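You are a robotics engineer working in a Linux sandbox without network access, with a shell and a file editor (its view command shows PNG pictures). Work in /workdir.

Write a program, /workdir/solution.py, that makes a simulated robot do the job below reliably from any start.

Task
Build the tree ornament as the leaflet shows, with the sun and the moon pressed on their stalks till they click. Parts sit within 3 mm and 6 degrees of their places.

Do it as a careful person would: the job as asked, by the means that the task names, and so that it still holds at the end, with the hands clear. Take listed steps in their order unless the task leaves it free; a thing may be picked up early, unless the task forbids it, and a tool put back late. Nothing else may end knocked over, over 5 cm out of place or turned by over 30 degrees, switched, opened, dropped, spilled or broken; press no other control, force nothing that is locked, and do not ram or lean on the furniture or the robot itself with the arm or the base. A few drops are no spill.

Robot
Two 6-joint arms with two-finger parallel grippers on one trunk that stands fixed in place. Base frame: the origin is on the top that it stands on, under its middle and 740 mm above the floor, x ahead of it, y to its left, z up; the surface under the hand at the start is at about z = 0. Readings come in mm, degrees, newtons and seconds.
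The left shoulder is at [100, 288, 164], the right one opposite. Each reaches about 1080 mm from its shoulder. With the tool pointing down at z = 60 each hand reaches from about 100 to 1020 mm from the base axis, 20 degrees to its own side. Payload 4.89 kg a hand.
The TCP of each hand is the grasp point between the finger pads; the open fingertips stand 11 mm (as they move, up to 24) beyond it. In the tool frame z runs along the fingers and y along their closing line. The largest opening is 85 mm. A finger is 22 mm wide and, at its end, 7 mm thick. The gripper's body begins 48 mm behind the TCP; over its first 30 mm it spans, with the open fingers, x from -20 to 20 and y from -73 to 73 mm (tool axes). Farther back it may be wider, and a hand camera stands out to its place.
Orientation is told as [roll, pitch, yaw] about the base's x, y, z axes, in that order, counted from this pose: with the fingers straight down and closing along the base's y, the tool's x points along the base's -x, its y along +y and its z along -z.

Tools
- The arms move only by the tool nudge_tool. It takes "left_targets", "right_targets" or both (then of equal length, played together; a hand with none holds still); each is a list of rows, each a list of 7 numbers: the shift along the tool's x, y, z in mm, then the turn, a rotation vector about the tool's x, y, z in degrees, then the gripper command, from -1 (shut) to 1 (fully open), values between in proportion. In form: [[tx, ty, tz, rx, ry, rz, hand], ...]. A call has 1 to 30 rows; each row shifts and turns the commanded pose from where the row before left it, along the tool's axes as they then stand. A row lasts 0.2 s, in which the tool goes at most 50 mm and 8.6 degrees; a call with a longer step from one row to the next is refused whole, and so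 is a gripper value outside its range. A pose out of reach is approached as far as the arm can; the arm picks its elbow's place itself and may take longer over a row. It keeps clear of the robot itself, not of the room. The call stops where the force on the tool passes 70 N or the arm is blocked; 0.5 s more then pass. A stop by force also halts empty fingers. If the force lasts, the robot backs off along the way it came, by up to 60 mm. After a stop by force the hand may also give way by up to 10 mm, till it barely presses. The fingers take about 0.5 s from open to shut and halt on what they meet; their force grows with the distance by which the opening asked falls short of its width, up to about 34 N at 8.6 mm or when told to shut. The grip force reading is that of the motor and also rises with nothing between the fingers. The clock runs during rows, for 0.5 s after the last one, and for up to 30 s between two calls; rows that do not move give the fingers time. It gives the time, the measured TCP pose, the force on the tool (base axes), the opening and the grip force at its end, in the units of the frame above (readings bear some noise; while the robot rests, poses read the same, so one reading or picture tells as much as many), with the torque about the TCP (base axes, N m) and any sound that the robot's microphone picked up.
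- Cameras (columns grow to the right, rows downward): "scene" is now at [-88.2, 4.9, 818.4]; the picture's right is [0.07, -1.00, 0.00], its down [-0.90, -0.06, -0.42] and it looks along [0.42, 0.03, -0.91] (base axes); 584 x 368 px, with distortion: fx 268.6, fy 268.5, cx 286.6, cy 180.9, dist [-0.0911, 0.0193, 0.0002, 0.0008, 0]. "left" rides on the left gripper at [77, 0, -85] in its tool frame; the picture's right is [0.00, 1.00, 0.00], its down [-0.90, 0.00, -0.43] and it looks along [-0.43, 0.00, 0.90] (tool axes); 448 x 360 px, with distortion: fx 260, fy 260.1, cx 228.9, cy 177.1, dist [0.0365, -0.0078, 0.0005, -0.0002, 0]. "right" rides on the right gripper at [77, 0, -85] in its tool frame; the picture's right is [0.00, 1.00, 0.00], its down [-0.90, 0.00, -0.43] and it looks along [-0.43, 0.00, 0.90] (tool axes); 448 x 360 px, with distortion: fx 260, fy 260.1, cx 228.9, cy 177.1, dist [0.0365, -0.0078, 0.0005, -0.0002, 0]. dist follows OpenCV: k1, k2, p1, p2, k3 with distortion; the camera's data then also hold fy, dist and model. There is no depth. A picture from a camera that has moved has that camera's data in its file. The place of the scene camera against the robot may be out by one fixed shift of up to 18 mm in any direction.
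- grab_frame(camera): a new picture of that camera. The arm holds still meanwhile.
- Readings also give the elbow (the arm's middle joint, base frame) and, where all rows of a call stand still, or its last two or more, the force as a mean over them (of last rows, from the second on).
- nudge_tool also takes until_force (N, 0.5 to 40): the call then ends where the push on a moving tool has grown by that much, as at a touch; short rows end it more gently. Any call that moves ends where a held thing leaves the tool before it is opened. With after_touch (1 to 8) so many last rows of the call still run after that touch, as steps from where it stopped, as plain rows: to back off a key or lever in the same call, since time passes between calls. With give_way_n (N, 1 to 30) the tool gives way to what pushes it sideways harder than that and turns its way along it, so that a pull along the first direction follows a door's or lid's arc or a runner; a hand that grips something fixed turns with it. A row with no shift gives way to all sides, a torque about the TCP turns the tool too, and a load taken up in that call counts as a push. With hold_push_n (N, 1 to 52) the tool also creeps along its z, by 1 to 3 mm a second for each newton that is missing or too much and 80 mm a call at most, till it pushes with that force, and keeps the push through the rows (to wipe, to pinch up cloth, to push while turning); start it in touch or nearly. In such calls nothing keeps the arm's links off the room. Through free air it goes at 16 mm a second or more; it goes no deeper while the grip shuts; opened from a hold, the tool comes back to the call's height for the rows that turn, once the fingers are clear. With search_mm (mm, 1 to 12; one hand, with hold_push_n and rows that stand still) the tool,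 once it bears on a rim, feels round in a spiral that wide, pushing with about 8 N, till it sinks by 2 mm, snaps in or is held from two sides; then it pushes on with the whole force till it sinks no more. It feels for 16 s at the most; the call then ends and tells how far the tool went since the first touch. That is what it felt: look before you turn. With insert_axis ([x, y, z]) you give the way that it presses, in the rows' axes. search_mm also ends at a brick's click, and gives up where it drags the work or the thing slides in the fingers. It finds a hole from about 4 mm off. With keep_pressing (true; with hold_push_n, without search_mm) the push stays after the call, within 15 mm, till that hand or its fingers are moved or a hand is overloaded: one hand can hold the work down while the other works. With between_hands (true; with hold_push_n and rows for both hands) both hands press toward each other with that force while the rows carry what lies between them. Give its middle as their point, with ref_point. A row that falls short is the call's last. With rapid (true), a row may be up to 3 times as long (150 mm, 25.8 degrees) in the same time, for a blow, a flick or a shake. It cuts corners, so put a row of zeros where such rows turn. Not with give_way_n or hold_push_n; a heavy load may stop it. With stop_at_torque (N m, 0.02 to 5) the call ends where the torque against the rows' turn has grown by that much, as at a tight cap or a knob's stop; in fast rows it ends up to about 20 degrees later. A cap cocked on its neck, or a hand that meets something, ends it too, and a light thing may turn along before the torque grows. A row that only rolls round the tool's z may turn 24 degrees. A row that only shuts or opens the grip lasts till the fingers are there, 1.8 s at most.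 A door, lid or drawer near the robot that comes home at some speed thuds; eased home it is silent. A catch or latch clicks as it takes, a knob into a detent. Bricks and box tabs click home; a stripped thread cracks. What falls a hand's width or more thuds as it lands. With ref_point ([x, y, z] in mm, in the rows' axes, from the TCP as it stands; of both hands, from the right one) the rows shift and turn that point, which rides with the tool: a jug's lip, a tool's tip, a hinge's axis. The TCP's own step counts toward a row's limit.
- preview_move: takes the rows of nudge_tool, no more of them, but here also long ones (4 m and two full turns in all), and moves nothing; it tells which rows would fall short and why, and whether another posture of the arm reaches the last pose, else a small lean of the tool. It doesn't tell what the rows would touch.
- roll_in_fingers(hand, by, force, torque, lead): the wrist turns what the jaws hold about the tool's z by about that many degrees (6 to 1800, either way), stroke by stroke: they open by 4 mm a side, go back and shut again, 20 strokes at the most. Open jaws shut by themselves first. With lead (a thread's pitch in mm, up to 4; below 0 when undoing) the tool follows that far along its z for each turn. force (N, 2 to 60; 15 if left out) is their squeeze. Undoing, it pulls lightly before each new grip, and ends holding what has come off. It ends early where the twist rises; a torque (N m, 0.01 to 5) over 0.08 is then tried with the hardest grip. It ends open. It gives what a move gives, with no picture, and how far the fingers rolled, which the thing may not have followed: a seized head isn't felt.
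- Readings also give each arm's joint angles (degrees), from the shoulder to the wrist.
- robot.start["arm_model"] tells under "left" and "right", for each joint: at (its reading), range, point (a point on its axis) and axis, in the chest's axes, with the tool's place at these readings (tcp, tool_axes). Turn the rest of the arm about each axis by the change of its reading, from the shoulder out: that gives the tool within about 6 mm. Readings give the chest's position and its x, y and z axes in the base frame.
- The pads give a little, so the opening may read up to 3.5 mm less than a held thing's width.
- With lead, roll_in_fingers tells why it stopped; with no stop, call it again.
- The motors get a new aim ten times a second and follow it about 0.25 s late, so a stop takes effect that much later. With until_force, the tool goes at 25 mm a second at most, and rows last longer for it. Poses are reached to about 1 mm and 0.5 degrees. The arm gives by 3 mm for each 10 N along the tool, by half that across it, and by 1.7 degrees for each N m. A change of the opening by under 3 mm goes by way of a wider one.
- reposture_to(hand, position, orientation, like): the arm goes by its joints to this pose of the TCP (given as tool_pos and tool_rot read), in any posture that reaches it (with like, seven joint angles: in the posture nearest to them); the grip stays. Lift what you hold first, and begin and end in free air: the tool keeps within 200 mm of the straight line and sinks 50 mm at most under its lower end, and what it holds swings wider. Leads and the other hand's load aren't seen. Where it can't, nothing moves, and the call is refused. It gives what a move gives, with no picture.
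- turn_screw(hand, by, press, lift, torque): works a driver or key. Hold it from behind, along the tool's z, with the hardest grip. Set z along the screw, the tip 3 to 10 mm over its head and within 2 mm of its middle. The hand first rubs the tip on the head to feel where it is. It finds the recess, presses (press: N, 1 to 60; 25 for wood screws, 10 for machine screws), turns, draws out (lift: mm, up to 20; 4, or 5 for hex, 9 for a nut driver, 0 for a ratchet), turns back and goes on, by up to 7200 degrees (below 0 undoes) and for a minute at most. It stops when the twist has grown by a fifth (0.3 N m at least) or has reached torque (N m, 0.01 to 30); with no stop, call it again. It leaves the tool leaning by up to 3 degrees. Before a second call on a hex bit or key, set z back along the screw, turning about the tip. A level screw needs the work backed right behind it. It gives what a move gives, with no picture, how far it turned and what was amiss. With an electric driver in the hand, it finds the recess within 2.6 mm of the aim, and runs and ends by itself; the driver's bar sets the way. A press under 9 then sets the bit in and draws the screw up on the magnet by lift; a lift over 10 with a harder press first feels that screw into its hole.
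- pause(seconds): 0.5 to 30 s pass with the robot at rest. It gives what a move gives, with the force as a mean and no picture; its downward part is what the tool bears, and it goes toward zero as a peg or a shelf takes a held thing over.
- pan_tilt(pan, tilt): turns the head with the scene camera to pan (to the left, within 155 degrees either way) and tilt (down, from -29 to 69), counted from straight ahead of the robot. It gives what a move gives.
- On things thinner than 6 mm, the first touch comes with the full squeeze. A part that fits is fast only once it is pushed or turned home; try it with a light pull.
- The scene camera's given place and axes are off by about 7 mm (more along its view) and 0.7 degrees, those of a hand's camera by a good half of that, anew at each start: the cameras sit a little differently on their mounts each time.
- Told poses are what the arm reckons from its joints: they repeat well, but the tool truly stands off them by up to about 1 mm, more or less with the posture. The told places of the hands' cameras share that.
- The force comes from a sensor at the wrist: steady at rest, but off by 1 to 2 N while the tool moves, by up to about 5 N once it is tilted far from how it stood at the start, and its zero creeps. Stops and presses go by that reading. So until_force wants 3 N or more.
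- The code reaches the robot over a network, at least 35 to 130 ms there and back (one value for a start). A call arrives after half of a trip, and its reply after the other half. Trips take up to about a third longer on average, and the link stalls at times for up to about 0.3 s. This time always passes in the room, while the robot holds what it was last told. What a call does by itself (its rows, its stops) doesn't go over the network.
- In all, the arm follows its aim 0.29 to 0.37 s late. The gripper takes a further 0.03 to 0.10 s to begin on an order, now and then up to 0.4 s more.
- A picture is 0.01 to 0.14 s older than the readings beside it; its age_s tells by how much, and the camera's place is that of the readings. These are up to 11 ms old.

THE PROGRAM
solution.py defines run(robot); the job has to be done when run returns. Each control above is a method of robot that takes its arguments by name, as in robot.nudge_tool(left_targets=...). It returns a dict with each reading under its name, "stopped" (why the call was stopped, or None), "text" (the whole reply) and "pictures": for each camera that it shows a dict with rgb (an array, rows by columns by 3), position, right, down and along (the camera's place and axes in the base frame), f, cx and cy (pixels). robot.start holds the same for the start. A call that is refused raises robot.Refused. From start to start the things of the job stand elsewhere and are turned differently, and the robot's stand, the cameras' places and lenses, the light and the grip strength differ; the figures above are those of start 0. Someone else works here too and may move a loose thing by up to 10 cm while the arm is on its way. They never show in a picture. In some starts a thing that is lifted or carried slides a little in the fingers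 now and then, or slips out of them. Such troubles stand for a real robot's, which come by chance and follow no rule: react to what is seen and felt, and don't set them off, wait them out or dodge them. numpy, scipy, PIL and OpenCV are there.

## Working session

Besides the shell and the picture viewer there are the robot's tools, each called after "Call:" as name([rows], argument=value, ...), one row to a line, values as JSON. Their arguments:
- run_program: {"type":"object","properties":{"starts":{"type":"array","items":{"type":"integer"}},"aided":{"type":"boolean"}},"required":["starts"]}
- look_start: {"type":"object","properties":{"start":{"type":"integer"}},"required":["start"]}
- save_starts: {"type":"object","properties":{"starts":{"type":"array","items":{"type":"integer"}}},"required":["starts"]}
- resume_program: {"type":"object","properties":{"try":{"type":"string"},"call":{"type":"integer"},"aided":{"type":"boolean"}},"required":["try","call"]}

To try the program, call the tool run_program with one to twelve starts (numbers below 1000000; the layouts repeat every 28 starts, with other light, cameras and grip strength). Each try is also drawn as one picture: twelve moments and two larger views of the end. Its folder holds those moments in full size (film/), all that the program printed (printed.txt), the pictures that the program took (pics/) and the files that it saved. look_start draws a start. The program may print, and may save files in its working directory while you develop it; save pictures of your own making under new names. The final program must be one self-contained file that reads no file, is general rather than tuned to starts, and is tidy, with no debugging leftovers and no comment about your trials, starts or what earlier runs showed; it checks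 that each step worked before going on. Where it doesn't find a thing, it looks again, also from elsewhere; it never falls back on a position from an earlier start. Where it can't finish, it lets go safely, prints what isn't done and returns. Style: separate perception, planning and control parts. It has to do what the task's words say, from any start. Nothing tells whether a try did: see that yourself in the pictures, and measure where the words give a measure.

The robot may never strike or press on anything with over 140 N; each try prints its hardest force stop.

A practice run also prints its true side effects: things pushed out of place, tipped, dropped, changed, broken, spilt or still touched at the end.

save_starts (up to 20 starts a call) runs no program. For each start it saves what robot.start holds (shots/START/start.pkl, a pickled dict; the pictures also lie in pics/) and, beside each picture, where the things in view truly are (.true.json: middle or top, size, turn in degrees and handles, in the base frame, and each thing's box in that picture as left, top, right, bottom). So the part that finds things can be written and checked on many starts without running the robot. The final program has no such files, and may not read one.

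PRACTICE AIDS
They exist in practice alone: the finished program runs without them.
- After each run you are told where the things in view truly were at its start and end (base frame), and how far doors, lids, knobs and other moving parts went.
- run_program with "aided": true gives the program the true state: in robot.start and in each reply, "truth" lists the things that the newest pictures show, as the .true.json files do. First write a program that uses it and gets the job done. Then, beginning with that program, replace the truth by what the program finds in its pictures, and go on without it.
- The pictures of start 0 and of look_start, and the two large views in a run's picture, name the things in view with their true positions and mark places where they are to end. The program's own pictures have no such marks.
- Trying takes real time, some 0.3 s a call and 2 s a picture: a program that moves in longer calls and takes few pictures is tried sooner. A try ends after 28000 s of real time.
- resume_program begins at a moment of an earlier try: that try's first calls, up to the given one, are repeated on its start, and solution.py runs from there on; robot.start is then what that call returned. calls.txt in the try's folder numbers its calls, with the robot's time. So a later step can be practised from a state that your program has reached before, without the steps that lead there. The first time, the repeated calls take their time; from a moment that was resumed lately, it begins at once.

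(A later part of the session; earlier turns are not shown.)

```bash
cd /workdir && wc -l src/*.py && cat src/a_geometry.py src/b_kit.py
```

```text
  168 src/a_geometry.py
  339 src/b_kit.py
  108 src/c_body.py
  210 src/d_perception.py
  190 src/e_planning.py
  141 src/f_control.py
  340 src/g_job.py
 1496 total
"""Builds the tree ornament in the leaflet's order: stalks, sun and moon, wooden halves, resin halves.

Sections: geometry, the kit, the robot's body, perception, planning, control, the job.
Lengths are in mm, angles in degrees, forces in N. A pose is a 4 x 4 matrix, in the robot's base
frame unless said otherwise.
"""
from contextlib import suppress
from dataclasses import dataclass
from itertools import chain

import cv2
import numpy as np
from numpy.linalg import inv, norm
from scipy.optimize import least_squares
from scipy.sparse.csgraph import dijkstra
from scipy.spatial import KDTree
from scipy.spatial.transform import Rotation


class Setback(Exception):
    """A step did not work; it may work after a new look."""


# ======================================================================================
# Geometry
# ======================================================================================

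X, Y, Z = np.eye(3)
CHANCE = np.random.default_rng(0)


def unit(vector):
    return vector / (norm(vector, axis=-1, keepdims=True) + 1e-12)


def shift(offset):
    """The pose (or poses) that moves by an offset."""
    offset = np.asarray(offset, float)
    pose = np.tile(np.eye(4), offset.shape[:-1] + (1, 1))
    pose[..., :3, 3] = offset
    return pose


def raised(pose, height):
    return shift(height * Z) @ pose


def turn(axis, angle=1.0):
    """The pose (or poses) that turns by the rotation vector axis * angle."""
    vector = np.asarray(angle, float)[..., None] * axis
    pose = shift(np.zeros(vector.shape))
    pose[..., :3, :3] = Rotation.from_rotvec(vector, degrees=True).as_matrix()
    return pose


def turn_onto(source, target):
    """The shortest turn that takes one direction to another."""
    axis = np.cross(source, target)
    return turn(unit(axis) if norm(axis) > 1e-9 else X, angle_between(source, target))


def angle_between(a, b):
    return np.degrees(np.arccos(np.clip(np.sum(unit(a) * unit(b), axis=-1), -1, 1)))


def place(pose):
    return pose[..., :3, 3]


def z_axis(pose):
    return pose[..., :3, 2]


def attitude(pose):
    """A pose without its shift."""
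    return shift(-place(pose)) @ pose


def rotation_vector(pose):
    return Rotation.from_matrix(pose[..., :3, :3]).as_rotvec(degrees=True)


def apply(pose, points):
    """Points (n x 3) carried by a pose, or by each of several poses."""
    return np.asarray(points, float) @ np.swapaxes(pose[..., :3, :3], -1, -2) + pose[..., None, :3, 3]


def ring(radius, count):
    """Points and tangents round a circle in the x-y plane."""
    angle = np.arange(count) * 2 * np.pi / count
    spokes = np.c_[np.cos(angle), np.sin(angle), np.zeros(count)]
    return radius * spokes, np.cross(Z, spokes)


def stroke(a, b, spacing):
    """Points and tangents along a straight line."""
    count = max(1, round(norm(b - a) / spacing))
    return np.linspace(a, b, count + 2)[1:-1], np.tile(unit(b - a), (count, 1))


def joined(curves):
    return tuple(np.vstack(arrays) for arrays in zip(*curves))


def border(corners, spacing):
    """Points and tangents along the sides of a closed polygon."""
    return joined(stroke(a, b, spacing) for a, b in zip(corners, np.roll(corners, -1, axis=0)))


def rectangle(middle, half_x, half_y):
    return np.array([(-1, -1, 0), (1, -1, 0), (1, 1, 0), (-1, 1, 0)]) * (half_x, half_y, 0) + middle


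@dataclass
class Solid:
    """A box, swollen on all sides by a radius: a block, a capsule or a sphere."""
    pose: np.ndarray
    half: np.ndarray
    radius: float = 0.0

    def at(self, pose):
        return Solid(pose @ self.pose, self.half, self.radius)

    def local(self, points):
        return (points - place(self.pose)) @ self.pose[:3, :3]

    def distance(self, points):
        beyond = np.maximum(np.abs(self.local(points)) - self.half, 0)
        return np.sqrt(np.einsum("...i,...i", beyond, beyond)) - self.radius

    def hides(self, eye, points):
        """Whether the box round this solid cuts the line from the eye to each point."""
        start = self.local(eye)
        span = self.local(points) - start + 1e-9
        size = self.half + self.radius
        near, far = (-size - start) / span, (size - start) / span
        enters, leaves = np.minimum(near, far).max(axis=-1), np.maximum(near, far).min(axis=-1)
        return (enters > 0) & (enters < np.minimum(leaves, 0.995))


def block(low, high, radius=0.0):
    low, high = np.array(low, float), np.array(high, float)
    return Solid(shift((low + high) / 2), (high - low) / 2, radius)


def capsule(a, b, radius):
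    a, b = np.array(a, float), np.array(b, float)
    return Solid(shift((a + b) / 2) @ turn_onto(Z, b - a), Z * norm(b - a) / 2, radius)


def hidden(solids, eye, points):
    covered = np.zeros(np.broadcast_shapes(np.shape(eye), np.shape(points))[:-1], bool)
    for solid in solids:
        covered |= solid.hides(eye, points)
    return covered


def gap_to(solids, centres, radii):
    """The least distance between any solid and any sphere, for each set of spheres."""
    return np.min([(solid.distance(centres) - radii).min(axis=-1) for solid in solids], axis=0)


def segment_distance(points, a, b):
    span = b - a
    share = np.sum((points - a) * span, axis=-1) / np.sum(span * span, axis=-1)
    return norm(points - a - np.clip(share, 0, 1)[..., None] * span, axis=-1)


# ======================================================================================
# The kit
# ======================================================================================

# Lowest and highest hue, saturation and brightness (1 is the picture's median).
ORANGE = (17, 0.68, 0.5), (33, 1.0, 99)
WHITE = (0, 0.0, 0.95), (360, 0.2, 99)
BLUE = (205, 0.35, 0.3), (245, 1.0, 99)
WALNUT = (10, 0.35, 0.1), (40, 0.9, 0.75)
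GREEN = (80, 0.25, 0.1), (150, 1.0, 99)
TEAL = (160, 0.3, 0.1), (200, 1.0, 99)

BOARD_TOP, MAT_TOP, BASE_TOP = 14.0, 15.5, 40.0
HOLE_DEPTH, HOLDER_HEIGHT = 15.0, 16.0
MAST_FOOT = 85.0        # no part lies this near the robot's middle
SUN_HOLE, MOON_HOLE = (42, 48), (42, -48)
SHORT_SLOT, LEFT_SLOT, RIGHT_SLOT = (-26, 0), (-18, 95), (-18, -95)


class Shape:
    """How a kind of thing looks and how much room it takes, in its own frame."""
    solids = []
    colour = None
    lying = np.eye(4)       # its pose when it lies on a surface at height 0
    patch = None            # the flat polygon that shows its colour when it lies
    grain = 3.0             # how finely that patch has to be sought
    yaws = range(-45, 46, 3)        # how it may be turned when it lies
    agreement = 0.75        # the share of its outline that must lie on edges in a picture

    def outline(self, eye):
        """Points and tangents of the edges that show from a place."""
        raise NotImplementedError

    def probes(self):
        """Points just inside and just outside the border of the patch."""
        points, tangents = border(self.patch, 3 * self.grain)
        normal = unit(np.cross(self.patch, np.roll(self.patch, -1, axis=0)).sum(axis=0))
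        outward = 1.6 * self.grain * np.cross(tangents, normal)
        return points - outward, points + outward


class Board(Shape):
    solids = [block((-145, -330, 0), (145, 330, BOARD_TOP)), block((-95, -160, 0), (95, 160, MAT_TOP))]

    def outline(self, eye):
        return joined([border(rectangle(BOARD_TOP * Z, 145, 330), 16),
                       border(rectangle(MAT_TOP * Z, 95, 160), 8)])


class Base(Shape):
    solids = [block((-62, -145, MAT_TOP), (30, 145, BASE_TOP)), block((0, -120, MAT_TOP), (66, 120, BASE_TOP))]
    colour = BLUE
    patch = rectangle(BASE_TOP * Z, 42, 142)
    grain = 5.0

    def outline(self, eye):
        half = np.c_[[(-62, 125), (-40, 145), (25, 140), (66, 100)], np.full(4, BASE_TOP)]
        rim, tangents = ring(6.25, 16)
        holes = [(rim + (*hole, BASE_TOP), tangents) for hole in (SUN_HOLE, MOON_HOLE)]
        slots = [border(rectangle((*slot, BASE_TOP), 3.3, 12.3), 3.5)
                 for slot in (SHORT_SLOT, LEFT_SLOT, RIGHT_SLOT)]
        return joined([border(np.vstack([half, half[::-1] * (1, -1, 1)]), 5), *holes, *slots])


class Leaflet(Shape):
    """A sheet that leans back from its lower edge."""
    solids = [block((0, -210, -200), (300, 210, 0), 8).at(turn(Y, -63))]
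    colour = WHITE
    patch = apply(turn(Y, -63), rectangle(149 * X, 149, 210))
    grain = 7.0


class Piece(Shape):
    """The shape of a part that is picked up and pushed into its seat along its -z."""
    width = 0.0             # between the fingers
    foot_width = 0.0        # the same when it is taken by its foot
    foot_holds = ()         # how far from its lower end that can be
    depth = 0.0             # how far it travels from the first touch till it is seated
    turns = (0,)            # turns about its z that leave it the same
    yaws = range(0, 360, 5)
    agreement = 0.5
    middle = np.zeros(3)
    spheres = None          # rows of x, y, z, radius that cover it

    def grasps(self, pose):
        """Poses of the point between the fingertips that take it from its upper end."""
        raise NotImplementedError

    def has_fallen(self, pose):
        return z_axis(pose) @ Z < 0.7

    def grip_width(self, pose):
        return self.foot_width if self.has_fallen(pose) else self.width

    def foot_grasps(self, pose):
        """Poses of the point between the fingertips that take it by its foot when it has fallen."""
        lengthwise = z_axis(pose)
        yaw = np.degrees(np.arctan2(lengthwise[1], lengthwise[0]))
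        tips = apply(pose, np.outer(self.foot_holds, Z)) - (place(self.lying)[2] - 2.7) * Z
        return np.reshape(shift(tips)[:, None] @ leaning((yaw, yaw + 180), (0,)), (-1, 4, 4))


def leaning(yaws, leans, rolls=(0,)):
    """Attitudes of a gripper that points down, leans about its closing line, rolls across it and yaws."""
    attitudes = turn(Z, yaws)[:, None, None] @ turn(X, rolls)[:, None] @ turn(Y, np.add(leans, 180))
    return attitudes.reshape(-1, 4, 4)


class Half(Piece):
    """Half a tree: a plate in the y-z plane with its foot at the origin."""
    width, foot_width = 6.0, 24.0
    turns = (0, 180)
    lying = shift(3 * Z) @ turn(Y, 90)
    holder = block((-15, -30, 0), (15, 30, HOLDER_HEIGHT))

    def __init__(self, colour, profile, grip_height, depth):
        self.colour, self.grip_height, self.depth = colour, grip_height, depth
        side = np.c_[np.zeros(len(profile)), profile]
        self.patch = np.vstack([side, side[::-1] * (1, -1, 1)])
        self.middle = side[:, 2].max() / 2 * Z
        self.foot_holds = np.arange(side[side[:, 1].argmax(), 2] - 14, 0, -5)
        self.solids = [block((-3, -max(a[1], b[1]), a[2]), (3, max(a[1], b[1]), b[2]))
                       for a, b in zip(side, side[1:]) if b[2] > a[2]]
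        self.spheres = np.insert(border(self.patch, 12)[0], 3, 4, axis=1)

    def outline(self, eye):
        points, tangents = border(self.patch, 4)
        rim = np.sum(np.cross(tangents, X) * unit(eye - points), axis=1) > 0.15
        near = np.sign(eye[0]) * self.width / 2 * X
        face = ~rim | (self.colour is not WALNUT)       # dark wood shows no edge between rim and face
        return joined([(points[face] + near, tangents[face]), (points[rim] - near, tangents[rim])])

    def grasps(self, pose):
        return pose @ shift(self.grip_height * Z) @ leaning((90, 270), range(-40, 41, 10))


class Stalk(Piece):
    """A rod with its foot at the origin and a brass pin at its upper end."""
    PIN = 9.0
    width = foot_width = 12.0
    depth = HOLE_DEPTH
    turns = range(0, 360, 30)
    colour = WALNUT
    lying = shift(6 * Z) @ turn(Y, 90)
    holder = block((-17, -17, 0), (17, 17, HOLDER_HEIGHT))

    def __init__(self, length):
        self.shoulder = length - self.PIN
        self.middle = length / 2 * Z
        self.foot_holds = np.arange(length - 90, 0, -10)
        self.patch = np.array([(0, 6, 0), (0, 6, self.shoulder), (0, -6, self.shoulder), (0, -6, 0)])
        self.solids = [capsule(6 * Z, (length - 6) * Z, 6)]
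        self.spheres = np.insert(np.linspace(6 * Z, (length - 6) * Z, 12), 3, 6, axis=1)

    def outline(self, eye):
        away = -unit(eye * (1, 1, 0))
        across = np.cross(away, Z)
        side = [(6, 0), (6, self.shoulder)], [(2.8, self.shoulder + 2), (2.8, self.shoulder + 6.5)]
        curves = [stroke(*(way * radius * across + height * Z for radius, height in line), spacing)
                  for way in (-1, 1) for line, spacing in zip(side, (4, 1.5))]
        for radius, height, facing in ((6, 0, -1), (6, self.shoulder, 1), (1.6, self.shoulder + self.PIN, 1)):
            rim, tangents = ring(radius, 20)
            shows = rim @ away * (eye[2] - height) * facing > 0
            curves.append((rim[shows] + height * Z, tangents[shows]))
        return joined(curves)

    def grasps(self, pose):
        return pose @ shift((self.shoulder - 25) * Z) @ leaning(self.turns, range(-36, 37, 12)) @ shift(14 * Z)


class Ball(Piece):
    """A sphere about the origin, with a flat on its -z side that bears the socket."""
    depth = Stalk.PIN
    turns = range(0, 360, 15)
    yaws = (0,)

    def __init__(self, colour, radius, flat):
        self.colour, self.radius, self.flat, self.width = colour, radius, flat, 2 * radius
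        self.agreement = 0.62 if colour is WHITE else 0.5       # many other things are white
        self.lying = shift((radius + flat) / 2 * Z)
        self.patch = ring(radius, 16)[0]
        self.solids = [Solid(np.eye(4), np.zeros(3), radius)]
        self.spheres = np.array([[0, 0, 0, radius]])

    def outline(self, eye):
        share = (self.radius / norm(eye)) ** 2
        points, tangents = ring(self.radius * np.sqrt(1 - share), 60)
        facing = turn_onto(Z, eye)
        return apply(facing, points) + share * eye, apply(facing, tangents)

    def grasps(self, pose):
        """Deep grasps from straight above, and a random choice of others for tight places."""
        deepest = self.flat - 4.5
        low, high = (0, -35, -65, -4, 4), (360, 35, 65, 4, deepest)
        yaw, roll, lean, aside, reach = CHANCE.uniform(low, high, (12000, 5)).T
        others = turn(Z, yaw) @ turn(X, roll) @ turn(Y, 180 + lean) @ shift(np.outer(aside, X) + np.outer(reach, Z))
        grasps = np.vstack([leaning(range(0, 360, 10), (0,)) @ shift(deepest * Z), others])
        return shift(place(pose)) @ grasps[np.abs(grasps[:, :3, 1] @ z_axis(pose)) < 0.6]

    def has_fallen(self, pose):
        return False


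TALL_TIERS = np.array([(12, 18), (33, 18), (21.5, 49), (27.8, 49), (15.7, 78.3), (21.3, 78.3)])
SHORT_TIERS = np.array([(12, 18), (28, 18), (18.3, 37.6), (23.5, 37.6), (13.3, 56), (18.2, 56)])
RESIN_FOOT = [(3.3, 3), (4.8, 0), (12, 0)]
TALL_WOOD = Half(WALNUT, [(12, 0), *(TALL_TIERS + (0, HOLE_DEPTH)), (16.2, 104), (3.3, 104), (3.3, 63)],
                 grip_height=72, depth=HOLE_DEPTH)
SHORT_WOOD = Half(WALNUT, [(12, 0), *(SHORT_TIERS + (0, HOLE_DEPTH)), (13.8, 78), (3.3, 78), (3.3, 48)],
                  grip_height=47, depth=HOLE_DEPTH)
GREEN_RESIN = Half(GREEN, [(3.3, 48.5), *RESIN_FOOT, *TALL_TIERS, (3.6, 115)], grip_height=93, depth=89)
TEAL_RESIN = Half(TEAL, [(3.3, 33.8), *RESIN_FOOT, *SHORT_TIERS, (3.2, 80)], grip_height=66.5, depth=63)
LONG_STALK, SHORT_STALK = Stalk(144), Stalk(104)
SUN, MOON = Ball(ORANGE, 19, 16), Ball(WHITE, 14, 12)


@dataclass(eq=False)
class Thing:
    name: str
    shape: Shape
    pose: np.ndarray = None     # None while its place is unknown

    def solids(self):
        return [] if self.pose is None else [solid.at(self.pose) for solid in self.shape.solids]


@dataclass(eq=False)
class Part(Thing):
    seat: np.ndarray = None     # where it belongs, in the frame of the ornament's base
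    holder: np.ndarray = None   # where it comes from, in the frame of the board
    stalk: Thing = None         # what a ball is pressed on
    stands_in: Thing = None     # the board till it is taken, the base once it is seated
    clicked: bool = False

    def lies_loose(self):
        return not self.clicked if isinstance(self.shape, Ball) else self.shape.has_fallen(self.pose)


def parts_in_order():
    """The parts in the order of the leaflet's steps."""
    def planted(name, shape, hole, holder):
        return Part(name, shape, seat=shift((*hole, BASE_TOP - HOLE_DEPTH)), holder=shift((*holder, BOARD_TOP)))

    def pinned(name, shape, stalk):
        return Part(name, shape, seat=stalk.seat @ shift((stalk.shape.shoulder + shape.flat) * Z), stalk=stalk)

    def crossed(name, shape, wood, holder):
        seat = wood.seat @ shift(HOLE_DEPTH * Z) @ turn(Z, 90)
        return Part(name, shape, seat=seat, holder=shift((*holder, BOARD_TOP)))

    long = planted("long stalk", LONG_STALK, SUN_HOLE, (-40, -295))
    short = planted("short stalk", SHORT_STALK, MOON_HOLE, (-40, 295))
    middle = planted("short wooden half", SHORT_WOOD, SHORT_SLOT, (-90, 210))
    right = planted("right wooden half", TALL_WOOD, RIGHT_SLOT, (5, 210))
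    left = planted("left wooden half", TALL_WOOD, LEFT_SLOT, (100, 210))
    return [short, long, pinned("moon", MOON, short), pinned("sun", SUN, long), middle, right, left,
            crossed("teal resin half", TEAL_RESIN, middle, (-90, -210)),
            crossed("left resin half", GREEN_RESIN, left, (5, -210)),
            crossed("right resin half", GREEN_RESIN, right, (100, -210))]


def table_grid(spacing):
    return np.mgrid[-150:800:spacing, -650:650:spacing, 0:1].reshape(3, -1).T


class World:
    """What is known about the things on the table."""
    TABLE = block((-2000, -2000, -100), (2000, 2000, 0))
    # In the board's frame: where parts can lie; the wall and the corner where other things are kept;
    # places where a ball can be set down, and where a long part can.
    WORK_AREA = block((-420, -530, -50), (410, 580, 150))
    OUT_OF_BOUNDS = [block((415, -2000, 0), (1000, 2000, 2000)), block((200, 320, 0), (415, 1000, 110))]
    SPARE_SPOTS = [(-25, 48, 0), (-25, -48, 0), (-115, 0, 0), (120, 100, 0), (120, -100, 0)]
    SPARE_STRIP = shift((-115, -60, BOARD_TOP)) @ turn(Z, 90)

    def __init__(self):
        self.board = Thing("parts board", Board())
        self.base = Thing("ornament base", Base())
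        self.leaflet = Thing("leaflet", Leaflet())
        self.parts = parts_in_order()
        for part in self.parts:
            part.stands_in = None if part.holder is None else self.board

    def move(self, thing, pose):
        """Gives a thing a new pose. The parts that stand in it go along."""
        for part in self.parts:
            if part.stands_in is thing:
                part.pose = pose @ (part.holder if thing is self.board else inv(thing.pose) @ part.pose)
        thing.pose = pose

    def seat(self, part):
        """Where a part belongs. A ball's seat follows the lean of its stalk."""
        seat = self.base.pose @ part.seat
        if part.stalk is None:
            return seat
        on_stalk = part.stalk.pose @ inv(part.stalk.seat) @ part.seat
        return raised(on_stalk, place(seat - on_stalk)[2])

    def sits(self, part):
        """Whether a part, as last measured, is in its seat."""
        seat = self.seat(part)
        offset = apply(part.pose - seat, [part.shape.middle])[0]
        if isinstance(part.shape, Ball):
            return part.clicked and norm(offset) < 5
        return norm(offset[:2]) < 3.5 and offset[2] < 3 and angle_between(z_axis(part.pose), z_axis(seat)) < 6

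    def solids(self, *without):
        things = [thing for thing in (self.board, self.base, self.leaflet, *self.parts) if thing not in without]
        fixtures = [part.shape.holder.at(part.holder) for part in self.parts if part.holder is not None]
        solids = [self.TABLE, *(solid for thing in things for solid in thing.solids())]
        if self.board.pose is not None:
            solids += [solid.at(self.board.pose) for solid in fixtures + self.OUT_OF_BOUNDS]
        return solids

    def surface(self, spacing):
        """A grid of points on the surfaces where a part can lie."""
        grid = table_grid(spacing)
        grid[:, 2] = self.ground(grid)
        inside = self.WORK_AREA.at(self.board.pose).distance(grid) == 0
        return grid[inside & (norm(grid, axis=1) > MAST_FOOT)]

    def stands_true(self, part):
        """Whether a part stands upright. A ball does if it lies as low as only its flat allows."""
        height = place(part.pose)[2] - self.ground(place(part.pose))
        return z_axis(part.pose) @ Z > 0.98 and (part.stalk is None or height < place(part.shape.lying)[2])

    def spare_spots(self):
        spots = apply(self.board.pose, self.SPARE_SPOTS)
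        return np.c_[spots[:, :2], self.ground(spots)]

    def ground(self, points):
        """The height of the surface under each point."""
        heights = np.zeros(np.shape(points)[:-1])
        for solid in self.board.solids() + self.base.solids():
            over = np.all(np.abs(solid.local(points)[..., :2]) < solid.half[:2], axis=-1)
            heights = np.maximum(heights, over * (place(solid.pose)[2] + solid.half[2]))
        return heights
```

```bash
cd /workdir && cat src/c_body.py src/d_perception.py
```

```text
# ======================================================================================
# The robot's body
# ======================================================================================

HANDS = ("right", "left")
POINTING_DOWN = turn(Y, 180)
WIDE_OPEN = 85.0
CAMERA_PLACE = np.array([77.0, 0, -85])
CLEAR_SIGHT = unit(np.array([-0.30, 0, 0.95]))      # a line of sight that passes the fingers
MAST = [capsule((0, 0, -20), (0, 0, 25), 52), capsule((0, 0, 40), (0, 0, 70), 42),
        block((-120, -28, 85), (76, 28, 112)), capsule((0, 0, 100), (-165, 0, 800), 22),
        block((-200, -60, 760), (-40, 60, 900))]


def fingertip(opening):
    """How far the fingertips stand beyond the TCP."""
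    return np.sqrt(57.0 ** 2 - (opening / 2 - 5) ** 2) - 32.2


def gripper_spheres(opening):
    """Rows of x, y, z, radius in the tool frame that cover the gripper and its camera."""
    pad, tip = opening / 2, fingertip(opening)
    knuckle = np.linspace((pad + 22, tip - 52), (55 + opening / 14, tip - 95), 4)
    finger = [(x, pad + 3.7, tip - 3, 4) for x in (-8, 0, 8)]
    finger += [(x, pad + 6.7, tip - back, 7.5) for x in (-5, 5) for back in (12, 21, 30, 39)]
    finger += [(x, y, z, 12.5) for x in (-7, 7) for y, z in [(pad + 9, tip - 50), *knuckle]]
    body = [(0, y, -70, 22) for y in (-22, 0, 22)] + [(0, 0, z, 41) for z in (-114, -140, -170)]
    fittings = [(79, 0, -97, 24), (52, 0, -115, 13), (-40, 0, -102, 28)]
    return np.vstack([finger, np.array(finger) * (1, -1, 1, 1), body, fittings])


class Kinematics:
    """One six-joint arm in its elbow-up posture. All methods work on arrays of postures."""
    UPPER_ARM, FOREARM, WRIST_SIDE, WRIST, HAND = 425.0, 392.0, 134.0, 100.0, 242.0
    SPHERES = (2, 4, 4, 10, 4, 12, 5, 5, 4)     # how many cover each link
    LOW = np.array([-120.0, -85, 15, -20, 22, -171])
    HIGH = np.array([130.0, 100, 157, 215, 158, 171])

    def __init__(self, hand, readings):
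        self.side = 1 if hand == "right" else -1
        self.shoulder = np.add(readings["arm_model"][hand]["point"][0], readings["chest position"])

    def _wrist_frame(self, heading, pitch, roll):
        return turn(Z, heading) @ turn(Y, pitch) @ turn(X, roll) @ POINTING_DOWN

    def _on_housing(self, joints, points):
        """Where points of the drum at the upper arm's root are; their y runs along its axis."""
        pan, lift = np.atleast_2d(joints).T[:2]
        return apply(shift(self.shoulder) @ turn(Z, self.side * pan) @ turn(Y, lift), points * (1, self.side, 1))

    def keels(self, joints):
        """Points on the two edges under that drum, which pass just over the shortest parts."""
        return self._on_housing(joints, np.array([(x, y, -65.5) for x in (-25, 25) for y in range(155, 206, 5)]))

    def forward(self, joints):
        """The tool's poses, and the links from the foot out as capsules (end, end, radius)."""
        pan, lift, elbow, bend, twist, spin = np.atleast_2d(joints).T
        heading = turn(Z, self.side * pan)
        inward = self.side * heading[:, :3, 1]
        upper, fore, link = (z_axis(heading @ turn(Y, angle))
                             for angle in (lift, lift + elbow, lift + elbow - bend + 90))
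        shoulder = np.broadcast_to(self.shoulder, inward.shape)
        knee = shoulder + self.UPPER_ARM * upper
        cuff = knee + self.FOREARM * fore
        wrist = cuff + self.WRIST_SIDE * inward + self.WRIST * link
        tool = self._wrist_frame(self.side * pan, lift + elbow - bend, self.side * (90 - twist))
        tool = shift(wrist + self.HAND * z_axis(tool)) @ tool @ turn(Z, self.side * spin)
        links = [(shoulder - 150 * Z, shoulder - 105 * Z, 76),
                 (shoulder - 100 * Z, shoulder + 20 * Z, 60),
                 (shoulder + 38 * inward, shoulder + 158 * inward, 60),
                 (shoulder + 138 * inward, knee + 138 * inward, 50),
                 (knee + 27 * inward, knee + 147 * inward, 55),
                 (knee + 7 * inward, cuff + 7 * inward, 38),
                 (cuff - 13 * inward, cuff + 127 * inward, 40),
                 (wrist - 120 * link, wrist, 40),
                 (wrist - 20 * z_axis(tool), wrist + 60 * z_axis(tool), 40)]
        return tool, links

    def inverse(self, tools):
        """Joint angles for the tool's poses, and which of them the joints allow."""
        tools = np.reshape(tools, (-1, 4, 4))
        x, y, z = (place(tools) - self.HAND * z_axis(tools) - self.shoulder).T
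        out = np.sqrt(np.maximum(x * x + y * y - self.WRIST_SIDE ** 2, 0))
        heading = np.degrees(np.arctan2(y, x) - self.side * np.arctan2(self.WRIST_SIDE, out))
        along = z_axis(turn(Z, -heading) @ tools)
        roll = np.degrees(np.arcsin(np.clip(along[:, 1], -1, 1)))
        pitch = np.arctan2(-along[:, 0], -along[:, 2])
        reach, height = out - self.WRIST * np.cos(pitch), z + self.WRIST * np.sin(pitch)
        a, b = self.UPPER_ARM, self.FOREARM
        elbow = np.arccos(np.clip((reach ** 2 + height ** 2 - a * a - b * b) / (2 * a * b), -1, 1))
        lift = np.arctan2(reach, height) - np.arctan2(b * np.sin(elbow), a + b * np.cos(elbow))
        lift, elbow, pitch = np.degrees([lift, elbow, pitch])
        rest = inv(self._wrist_frame(heading, pitch, roll)) @ tools
        spin = np.degrees(np.arctan2(rest[:, 1, 0], rest[:, 0, 0]))
        joints = np.c_[self.side * heading, lift, elbow, lift + elbow - pitch,
                       90 - self.side * roll, self.side * spin]
        ahead_of_mast = x + self.shoulder[0] > -50
        return joints, ahead_of_mast & (out > 70) & np.all((joints > self.LOW) & (joints < self.HIGH), axis=1)

    def spheres(self, joints, carried):
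        """Spheres that cover the links and what the tool carries (spheres in its frame)."""
        tool, links = self.forward(joints)
        groups = [(np.linspace(a, b, count, axis=1), radius) for (a, b, radius), count in zip(links, self.SPHERES)]
        groups.insert(3, (self._on_housing(joints, ring(38, 12)[0][:, (0, 2, 1)] + 187 * Y), 19))
        groups.append((apply(tool, carried[:, :3]), carried[:, 3]))
        return np.hstack([np.insert(centres, 3, radii, axis=2) for centres, radii in groups])


# ======================================================================================
# Perception
# ======================================================================================

# How far a pose may be off: along x, y, z and about x, y, z.
FIXED = np.zeros(6)
HAND_MOUNT = np.array([3, 3, 4, 0.5, 0.5, 0.5])
SCENE_MOUNT = np.array([12, 12, 12, 0.7, 0.7, 0.7])
SPOTTED = np.array([7, 7, 1.5, 0.2, 0.2, 3])
MEASURED = np.array([1.5, 1.5, 1, 0.1, 0.1, 0.5])
STANDING = np.array([0.7, 0.7, 0.5, 1.5, 1.5, 1])
INSERTED = np.array([1, 1, 2.5, 1, 1, 1])
FALLEN = np.array([6, 6, 1.5, 3, 3, 6])
DISTURBED = np.array([4, 4, 4, 4, 4, 4])
DISPLAYED = np.array([5, 0.3, 5, 0.2, 5, 0.2])


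def nudged(pose, change):
    """A pose shifted and turned about its own origin by six numbers (or by each row of such)."""
    return shift(place(pose) + change[..., :3]) @ turn(change[..., 3:]) @ attitude(pose)


def sample(image, pixels):
    """An image's values at an array of pixel positions."""
    pixels = np.asarray(pixels, np.float32)
    return cv2.remap(image, pixels[..., 0], pixels[..., 1], cv2.INTER_LINEAR)


class View:
    """A picture with its camera's pose. The robot's own body, as spheres, hides parts of it."""
    FAINTEST_EDGE, CLEAR_EDGE = 4.0, 15.0

    def __init__(self, picture, mount, robot_spheres):
        self.told = shift(picture["position"])
        axes = np.c_[picture["right"], picture["down"], picture["along"]]
        self.told[:3, :3] = Rotation.from_matrix(axes).as_matrix()
        self.mount = mount
        self.focal = np.array([picture["f"], picture.get("fy", picture["f"])])
        self.centre = np.array([picture["cx"], picture["cy"]])
        self.lens = picture.get("dist", np.zeros(5))
        self.image = cv2.GaussianBlur(np.asarray(picture["rgb"], np.float32), (0, 0), 0.6)
        self.size = np.array(self.image.shape[1::-1])
        self.spheres = robot_spheres[norm(robot_spheres[:, :3] - self.eye, axis=1) > robot_spheres[:, 3] + 10]
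        across, down = (cv2.Sobel(self.image, -1, *order) / 8 for order in ((1, 0), (0, 1)))
        products = np.stack([across * across, across * down, down * down], axis=-1).sum(axis=2)
        self.slopes = cv2.GaussianBlur(products, (0, 0), 0.7)

    @property
    def eye(self):
        return place(self.told @ self.mount)

    def project(self, points):
        local = apply(inv(self.told @ self.mount), points)
        x, y = np.clip(np.moveaxis(local[..., :2] / np.maximum(local[..., 2:], 1e-3), -1, 0), -1.5, 1.5)
        k1, k2, p1, p2, k3 = self.lens
        r2 = x * x + y * y
        radial = 1 + r2 * (k1 + r2 * (k2 + r2 * k3))
        return self.centre + self.focal * np.stack([x * radial + 2 * p1 * x * y + p2 * (r2 + 2 * x * x),
                                                    y * radial + 2 * p2 * x * y + p1 * (r2 + 2 * y * y)], axis=-1)

    def project_edges(self, pose, points, tangents):
        """Where edge points fall in the picture, and the edge's normals there."""
        pixels = self.project(apply(pose, points))
        along = unit(self.project(apply(pose, points + 0.1 * tangents)) - pixels)
        return pixels, along[..., ::-1] * (-1, 1)

    def shows(self, points, solids):
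        """Which points are in the picture, with neither the robot nor a solid in front of them."""
        pixels = self.project(points)
        framed = np.all((pixels > 4) & (pixels < self.size - 5), axis=1)
        centres, radii = self.spheres[:, :3] - self.eye, 1.15 * self.spheres[:, 3]
        along = unit(points - self.eye) @ centres.T
        between = (along > 0) & (along < norm(points - self.eye, axis=1)[:, None])
        struck = between & (np.sum(centres ** 2, axis=1) - along ** 2 < radii ** 2)
        return framed & ~struck.any(axis=1) & ~hidden(solids, self.eye, points)

    def coloured(self, colour):
        """An image that is 1 where the picture has a colour and 0 elsewhere."""
        hsv = cv2.cvtColor(self.image, cv2.COLOR_RGB2HSV)
        hsv[..., 2] /= np.median(hsv[..., 2])
        return np.float32(np.all((hsv >= colour[0]) & (hsv <= colour[1]), axis=2))

    def visible_outline(self, shape, pose, solids):
        points, tangents = shape.outline(apply(inv(pose), [self.eye])[0])
        shown = self.shows(apply(pose, points), solids)
        return points[shown], tangents[shown]

    def rough_pose(self, shape, pose, slack, solids):
        """The pose within the slack whose outline runs best along edges, by a narrowing random search."""
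        points, tangents = self.visible_outline(shape, pose, solids)
        if len(points) == 0:
            return pose
        every = 1 + len(points) // 120
        chance, best = np.random.default_rng(0), np.zeros(6)
        for spread in (1.2, 0.6, 0.3, 0.1):
            trials = np.vstack([best, best + spread * chance.normal(size=(700, 6))])
            pixels, normals = self.project_edges(nudged(pose, trials * slack), points[::every], tangents[::every])
            u, v = np.moveaxis(normals, -1, 0)
            squares = np.sum(sample(self.slopes, pixels) * np.stack([u * u, 2 * u * v, v * v], axis=-1), axis=-1)
            support = np.tanh(np.sqrt(np.abs(squares)) / self.CLEAR_EDGE).mean(axis=1)
            best = trials[np.argmax(support - 0.004 * np.sum(trials ** 2, axis=1))]
        return nudged(pose, best * slack)

    def match_edges(self, shape, pose, solids, reach):
        """For the outline's points, the nearest strong edges in the picture, to a part of a pixel."""
        points, tangents = self.visible_outline(shape, pose, solids)
        pixels, normals = self.project_edges(pose, points, tangents)
        if len(points) == 0:
            return Matches(self, points, pixels, normals, 0)
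        steps = np.arange(-reach - 1, reach + 1.01, 0.25)
        lines = pixels[:, None] + steps[:, None] * normals[:, None]
        aside = (normals[:, ::-1] * (-1, 1))[:, None]
        profile = np.mean([sample(self.image, lines + k * aside) for k in (-1, 0, 1)], axis=0)
        slope = norm(profile[:, 6:] - profile[:, :-6], axis=2) / 1.5
        before, here, after = slope[:, :-2], slope[:, 1:-1], slope[:, 2:]
        offsets = steps[4:-4] + 0.125 * (before - after) / np.minimum(before - 2 * here + after, -1e-6)
        peaks = (here >= before) & (here >= after) & (here > self.FAINTEST_EDGE)
        chosen = np.argmax(peaks * here * np.exp(-0.5 * (steps[4:-4] / reach) ** 2), axis=1)
        edges = pixels + offsets[np.arange(len(points)), chosen, None] * normals
        found = peaks.any(axis=1)
        return Matches(self, points[found], edges[found], normals[found], len(points))


@dataclass
class Matches:
    """Points of an outline and the edges in one view that they were paired with."""
    view: View
    points: np.ndarray
    edges: np.ndarray
    normals: np.ndarray
    sought: int

    def misses(self, pose):
        return np.sum((self.view.project(apply(pose, self.points)) - self.edges) * self.normals, axis=1)


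def fit_outline(views, shape, pose, slack, solids, mount_slack=FIXED):
    """The pose that lays a shape's outline on the views' edges, and the share of it that agrees.

    Each view may be off by a pixel or so, as the arm's told poses are. With a mount slack, the
    views' common camera mount is fitted too and left in the views.
    """
    mounts = [view.mount for view in views]

    def misses(change, matches):
        for view, mount in zip(views, mounts):
            view.mount = nudged(mount, change[6:12] * mount_slack)
        moved = nudged(pose, change[:6] * slack)
        return np.concatenate([match.misses(moved) + match.normals @ (0.5 * drift)
                               for match, drift in zip(matches, change[12:].reshape(-1, 2))])

    def costs(change, matches, scale):
        pixels = misses(change, matches)
        return np.r_[np.sign(pixels) * scale * np.sqrt(np.log1p((pixels / scale) ** 2)), 0.7 * change]

    change = np.zeros(12 + 2 * len(views))
    guesses = [view.rough_pose(shape, pose, slack + mount_slack + MEASURED / 2, solids) for view in views]
    for reach, scale in ((3, 3.0), (2, 0.8), (1.5, 0.5)):
        matches = [view.match_edges(shape, guess, solids, reach) for view, guess in zip(views, guesses)]
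        change = least_squares(costs, change, args=(matches, scale), ftol=1e-3, max_nfev=20).x
        agreeing = np.sum(np.abs(misses(change, matches)) < 0.8)
        guesses = [nudged(pose, change[:6] * slack)] * len(views)
    return guesses[0], agreeing / max(sum(match.sought for match in matches), 20)


def spot(view, shape, solids, surface=table_grid):
    """Up to three poses, the likeliest first, in which a view shows the shape's coloured patch."""
    mask = view.coloured(shape.colour)
    inner, outer = (apply(shape.lying, points) for points in shape.probes())
    middle = inner.mean(axis=0)
    places = surface(shape.grain) + middle * Z
    columns, rows = np.clip(view.project(places), 0, view.size - 1).astype(int).T
    places = places[cv2.dilate(mask, np.ones((5, 5)))[rows, columns] > 0]
    places = places[view.shows(places, solids)]
    if len(places) == 0:
        return []
    scores = []
    for yaw in shape.yaws:
        inside, outside = (sample(mask, view.project(places[:, None] + apply(turn(Z, yaw), points - middle)))
                           for points in (inner, outer))
        scores.append(inside.mean(axis=1) - 1.5 * outside.mean(axis=1))
    scores, poses = np.array(scores), []
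    while len(poses) < 3 and scores.max() > 0.5:
        row, column = np.unravel_index(scores.argmax(), scores.shape)
        near = norm(places - places[column], axis=1) < norm(outer - middle, axis=1).max()
        centre = places[near & (scores[row] > 0.95 * scores.max())].mean(axis=0)
        poses.append(shift(centre) @ turn(Z, shape.yaws[row]) @ shift(-middle) @ shape.lying)
        scores[:, near] = 0
    return poses


def find_socket(views, ball, centre, solids):
    """The direction from a ball's centre to its socket, or None where no view shows the dark hole."""
    directions = unit(np.random.default_rng(0).normal(size=(20000, 3)))
    across = unit(np.cross(directions, X))
    spokes = ring(1, 8)[0][:, :2] @ np.stack([across, np.cross(directions, across)], axis=1)
    mouths = centre + ball.flat * directions
    darkness, weights = [], []
    for view in views:
        grey = view.image.max(axis=2)
        hole, flat = (sample(grey, view.project(mouths[:, None] + radius * spokes)) for radius in (1.8, 4.8))
        darkness.append(1 - hole.mean(axis=1) / (flat.min(axis=1) + 1))
        facing = np.maximum(np.sum(directions * unit(view.eye - mouths), axis=1) - 0.33, 0)
        telling = facing > 0
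        facing[telling] *= view.shows(mouths[telling], solids)
        weights.append(facing)
    score = np.sum(np.multiply(darkness, weights), axis=0) / (np.sum(weights, axis=0) + 0.02)
    return unit(directions[score > 0.8 * score.max()].mean(axis=0)) if score.max() > 0.35 else None
```

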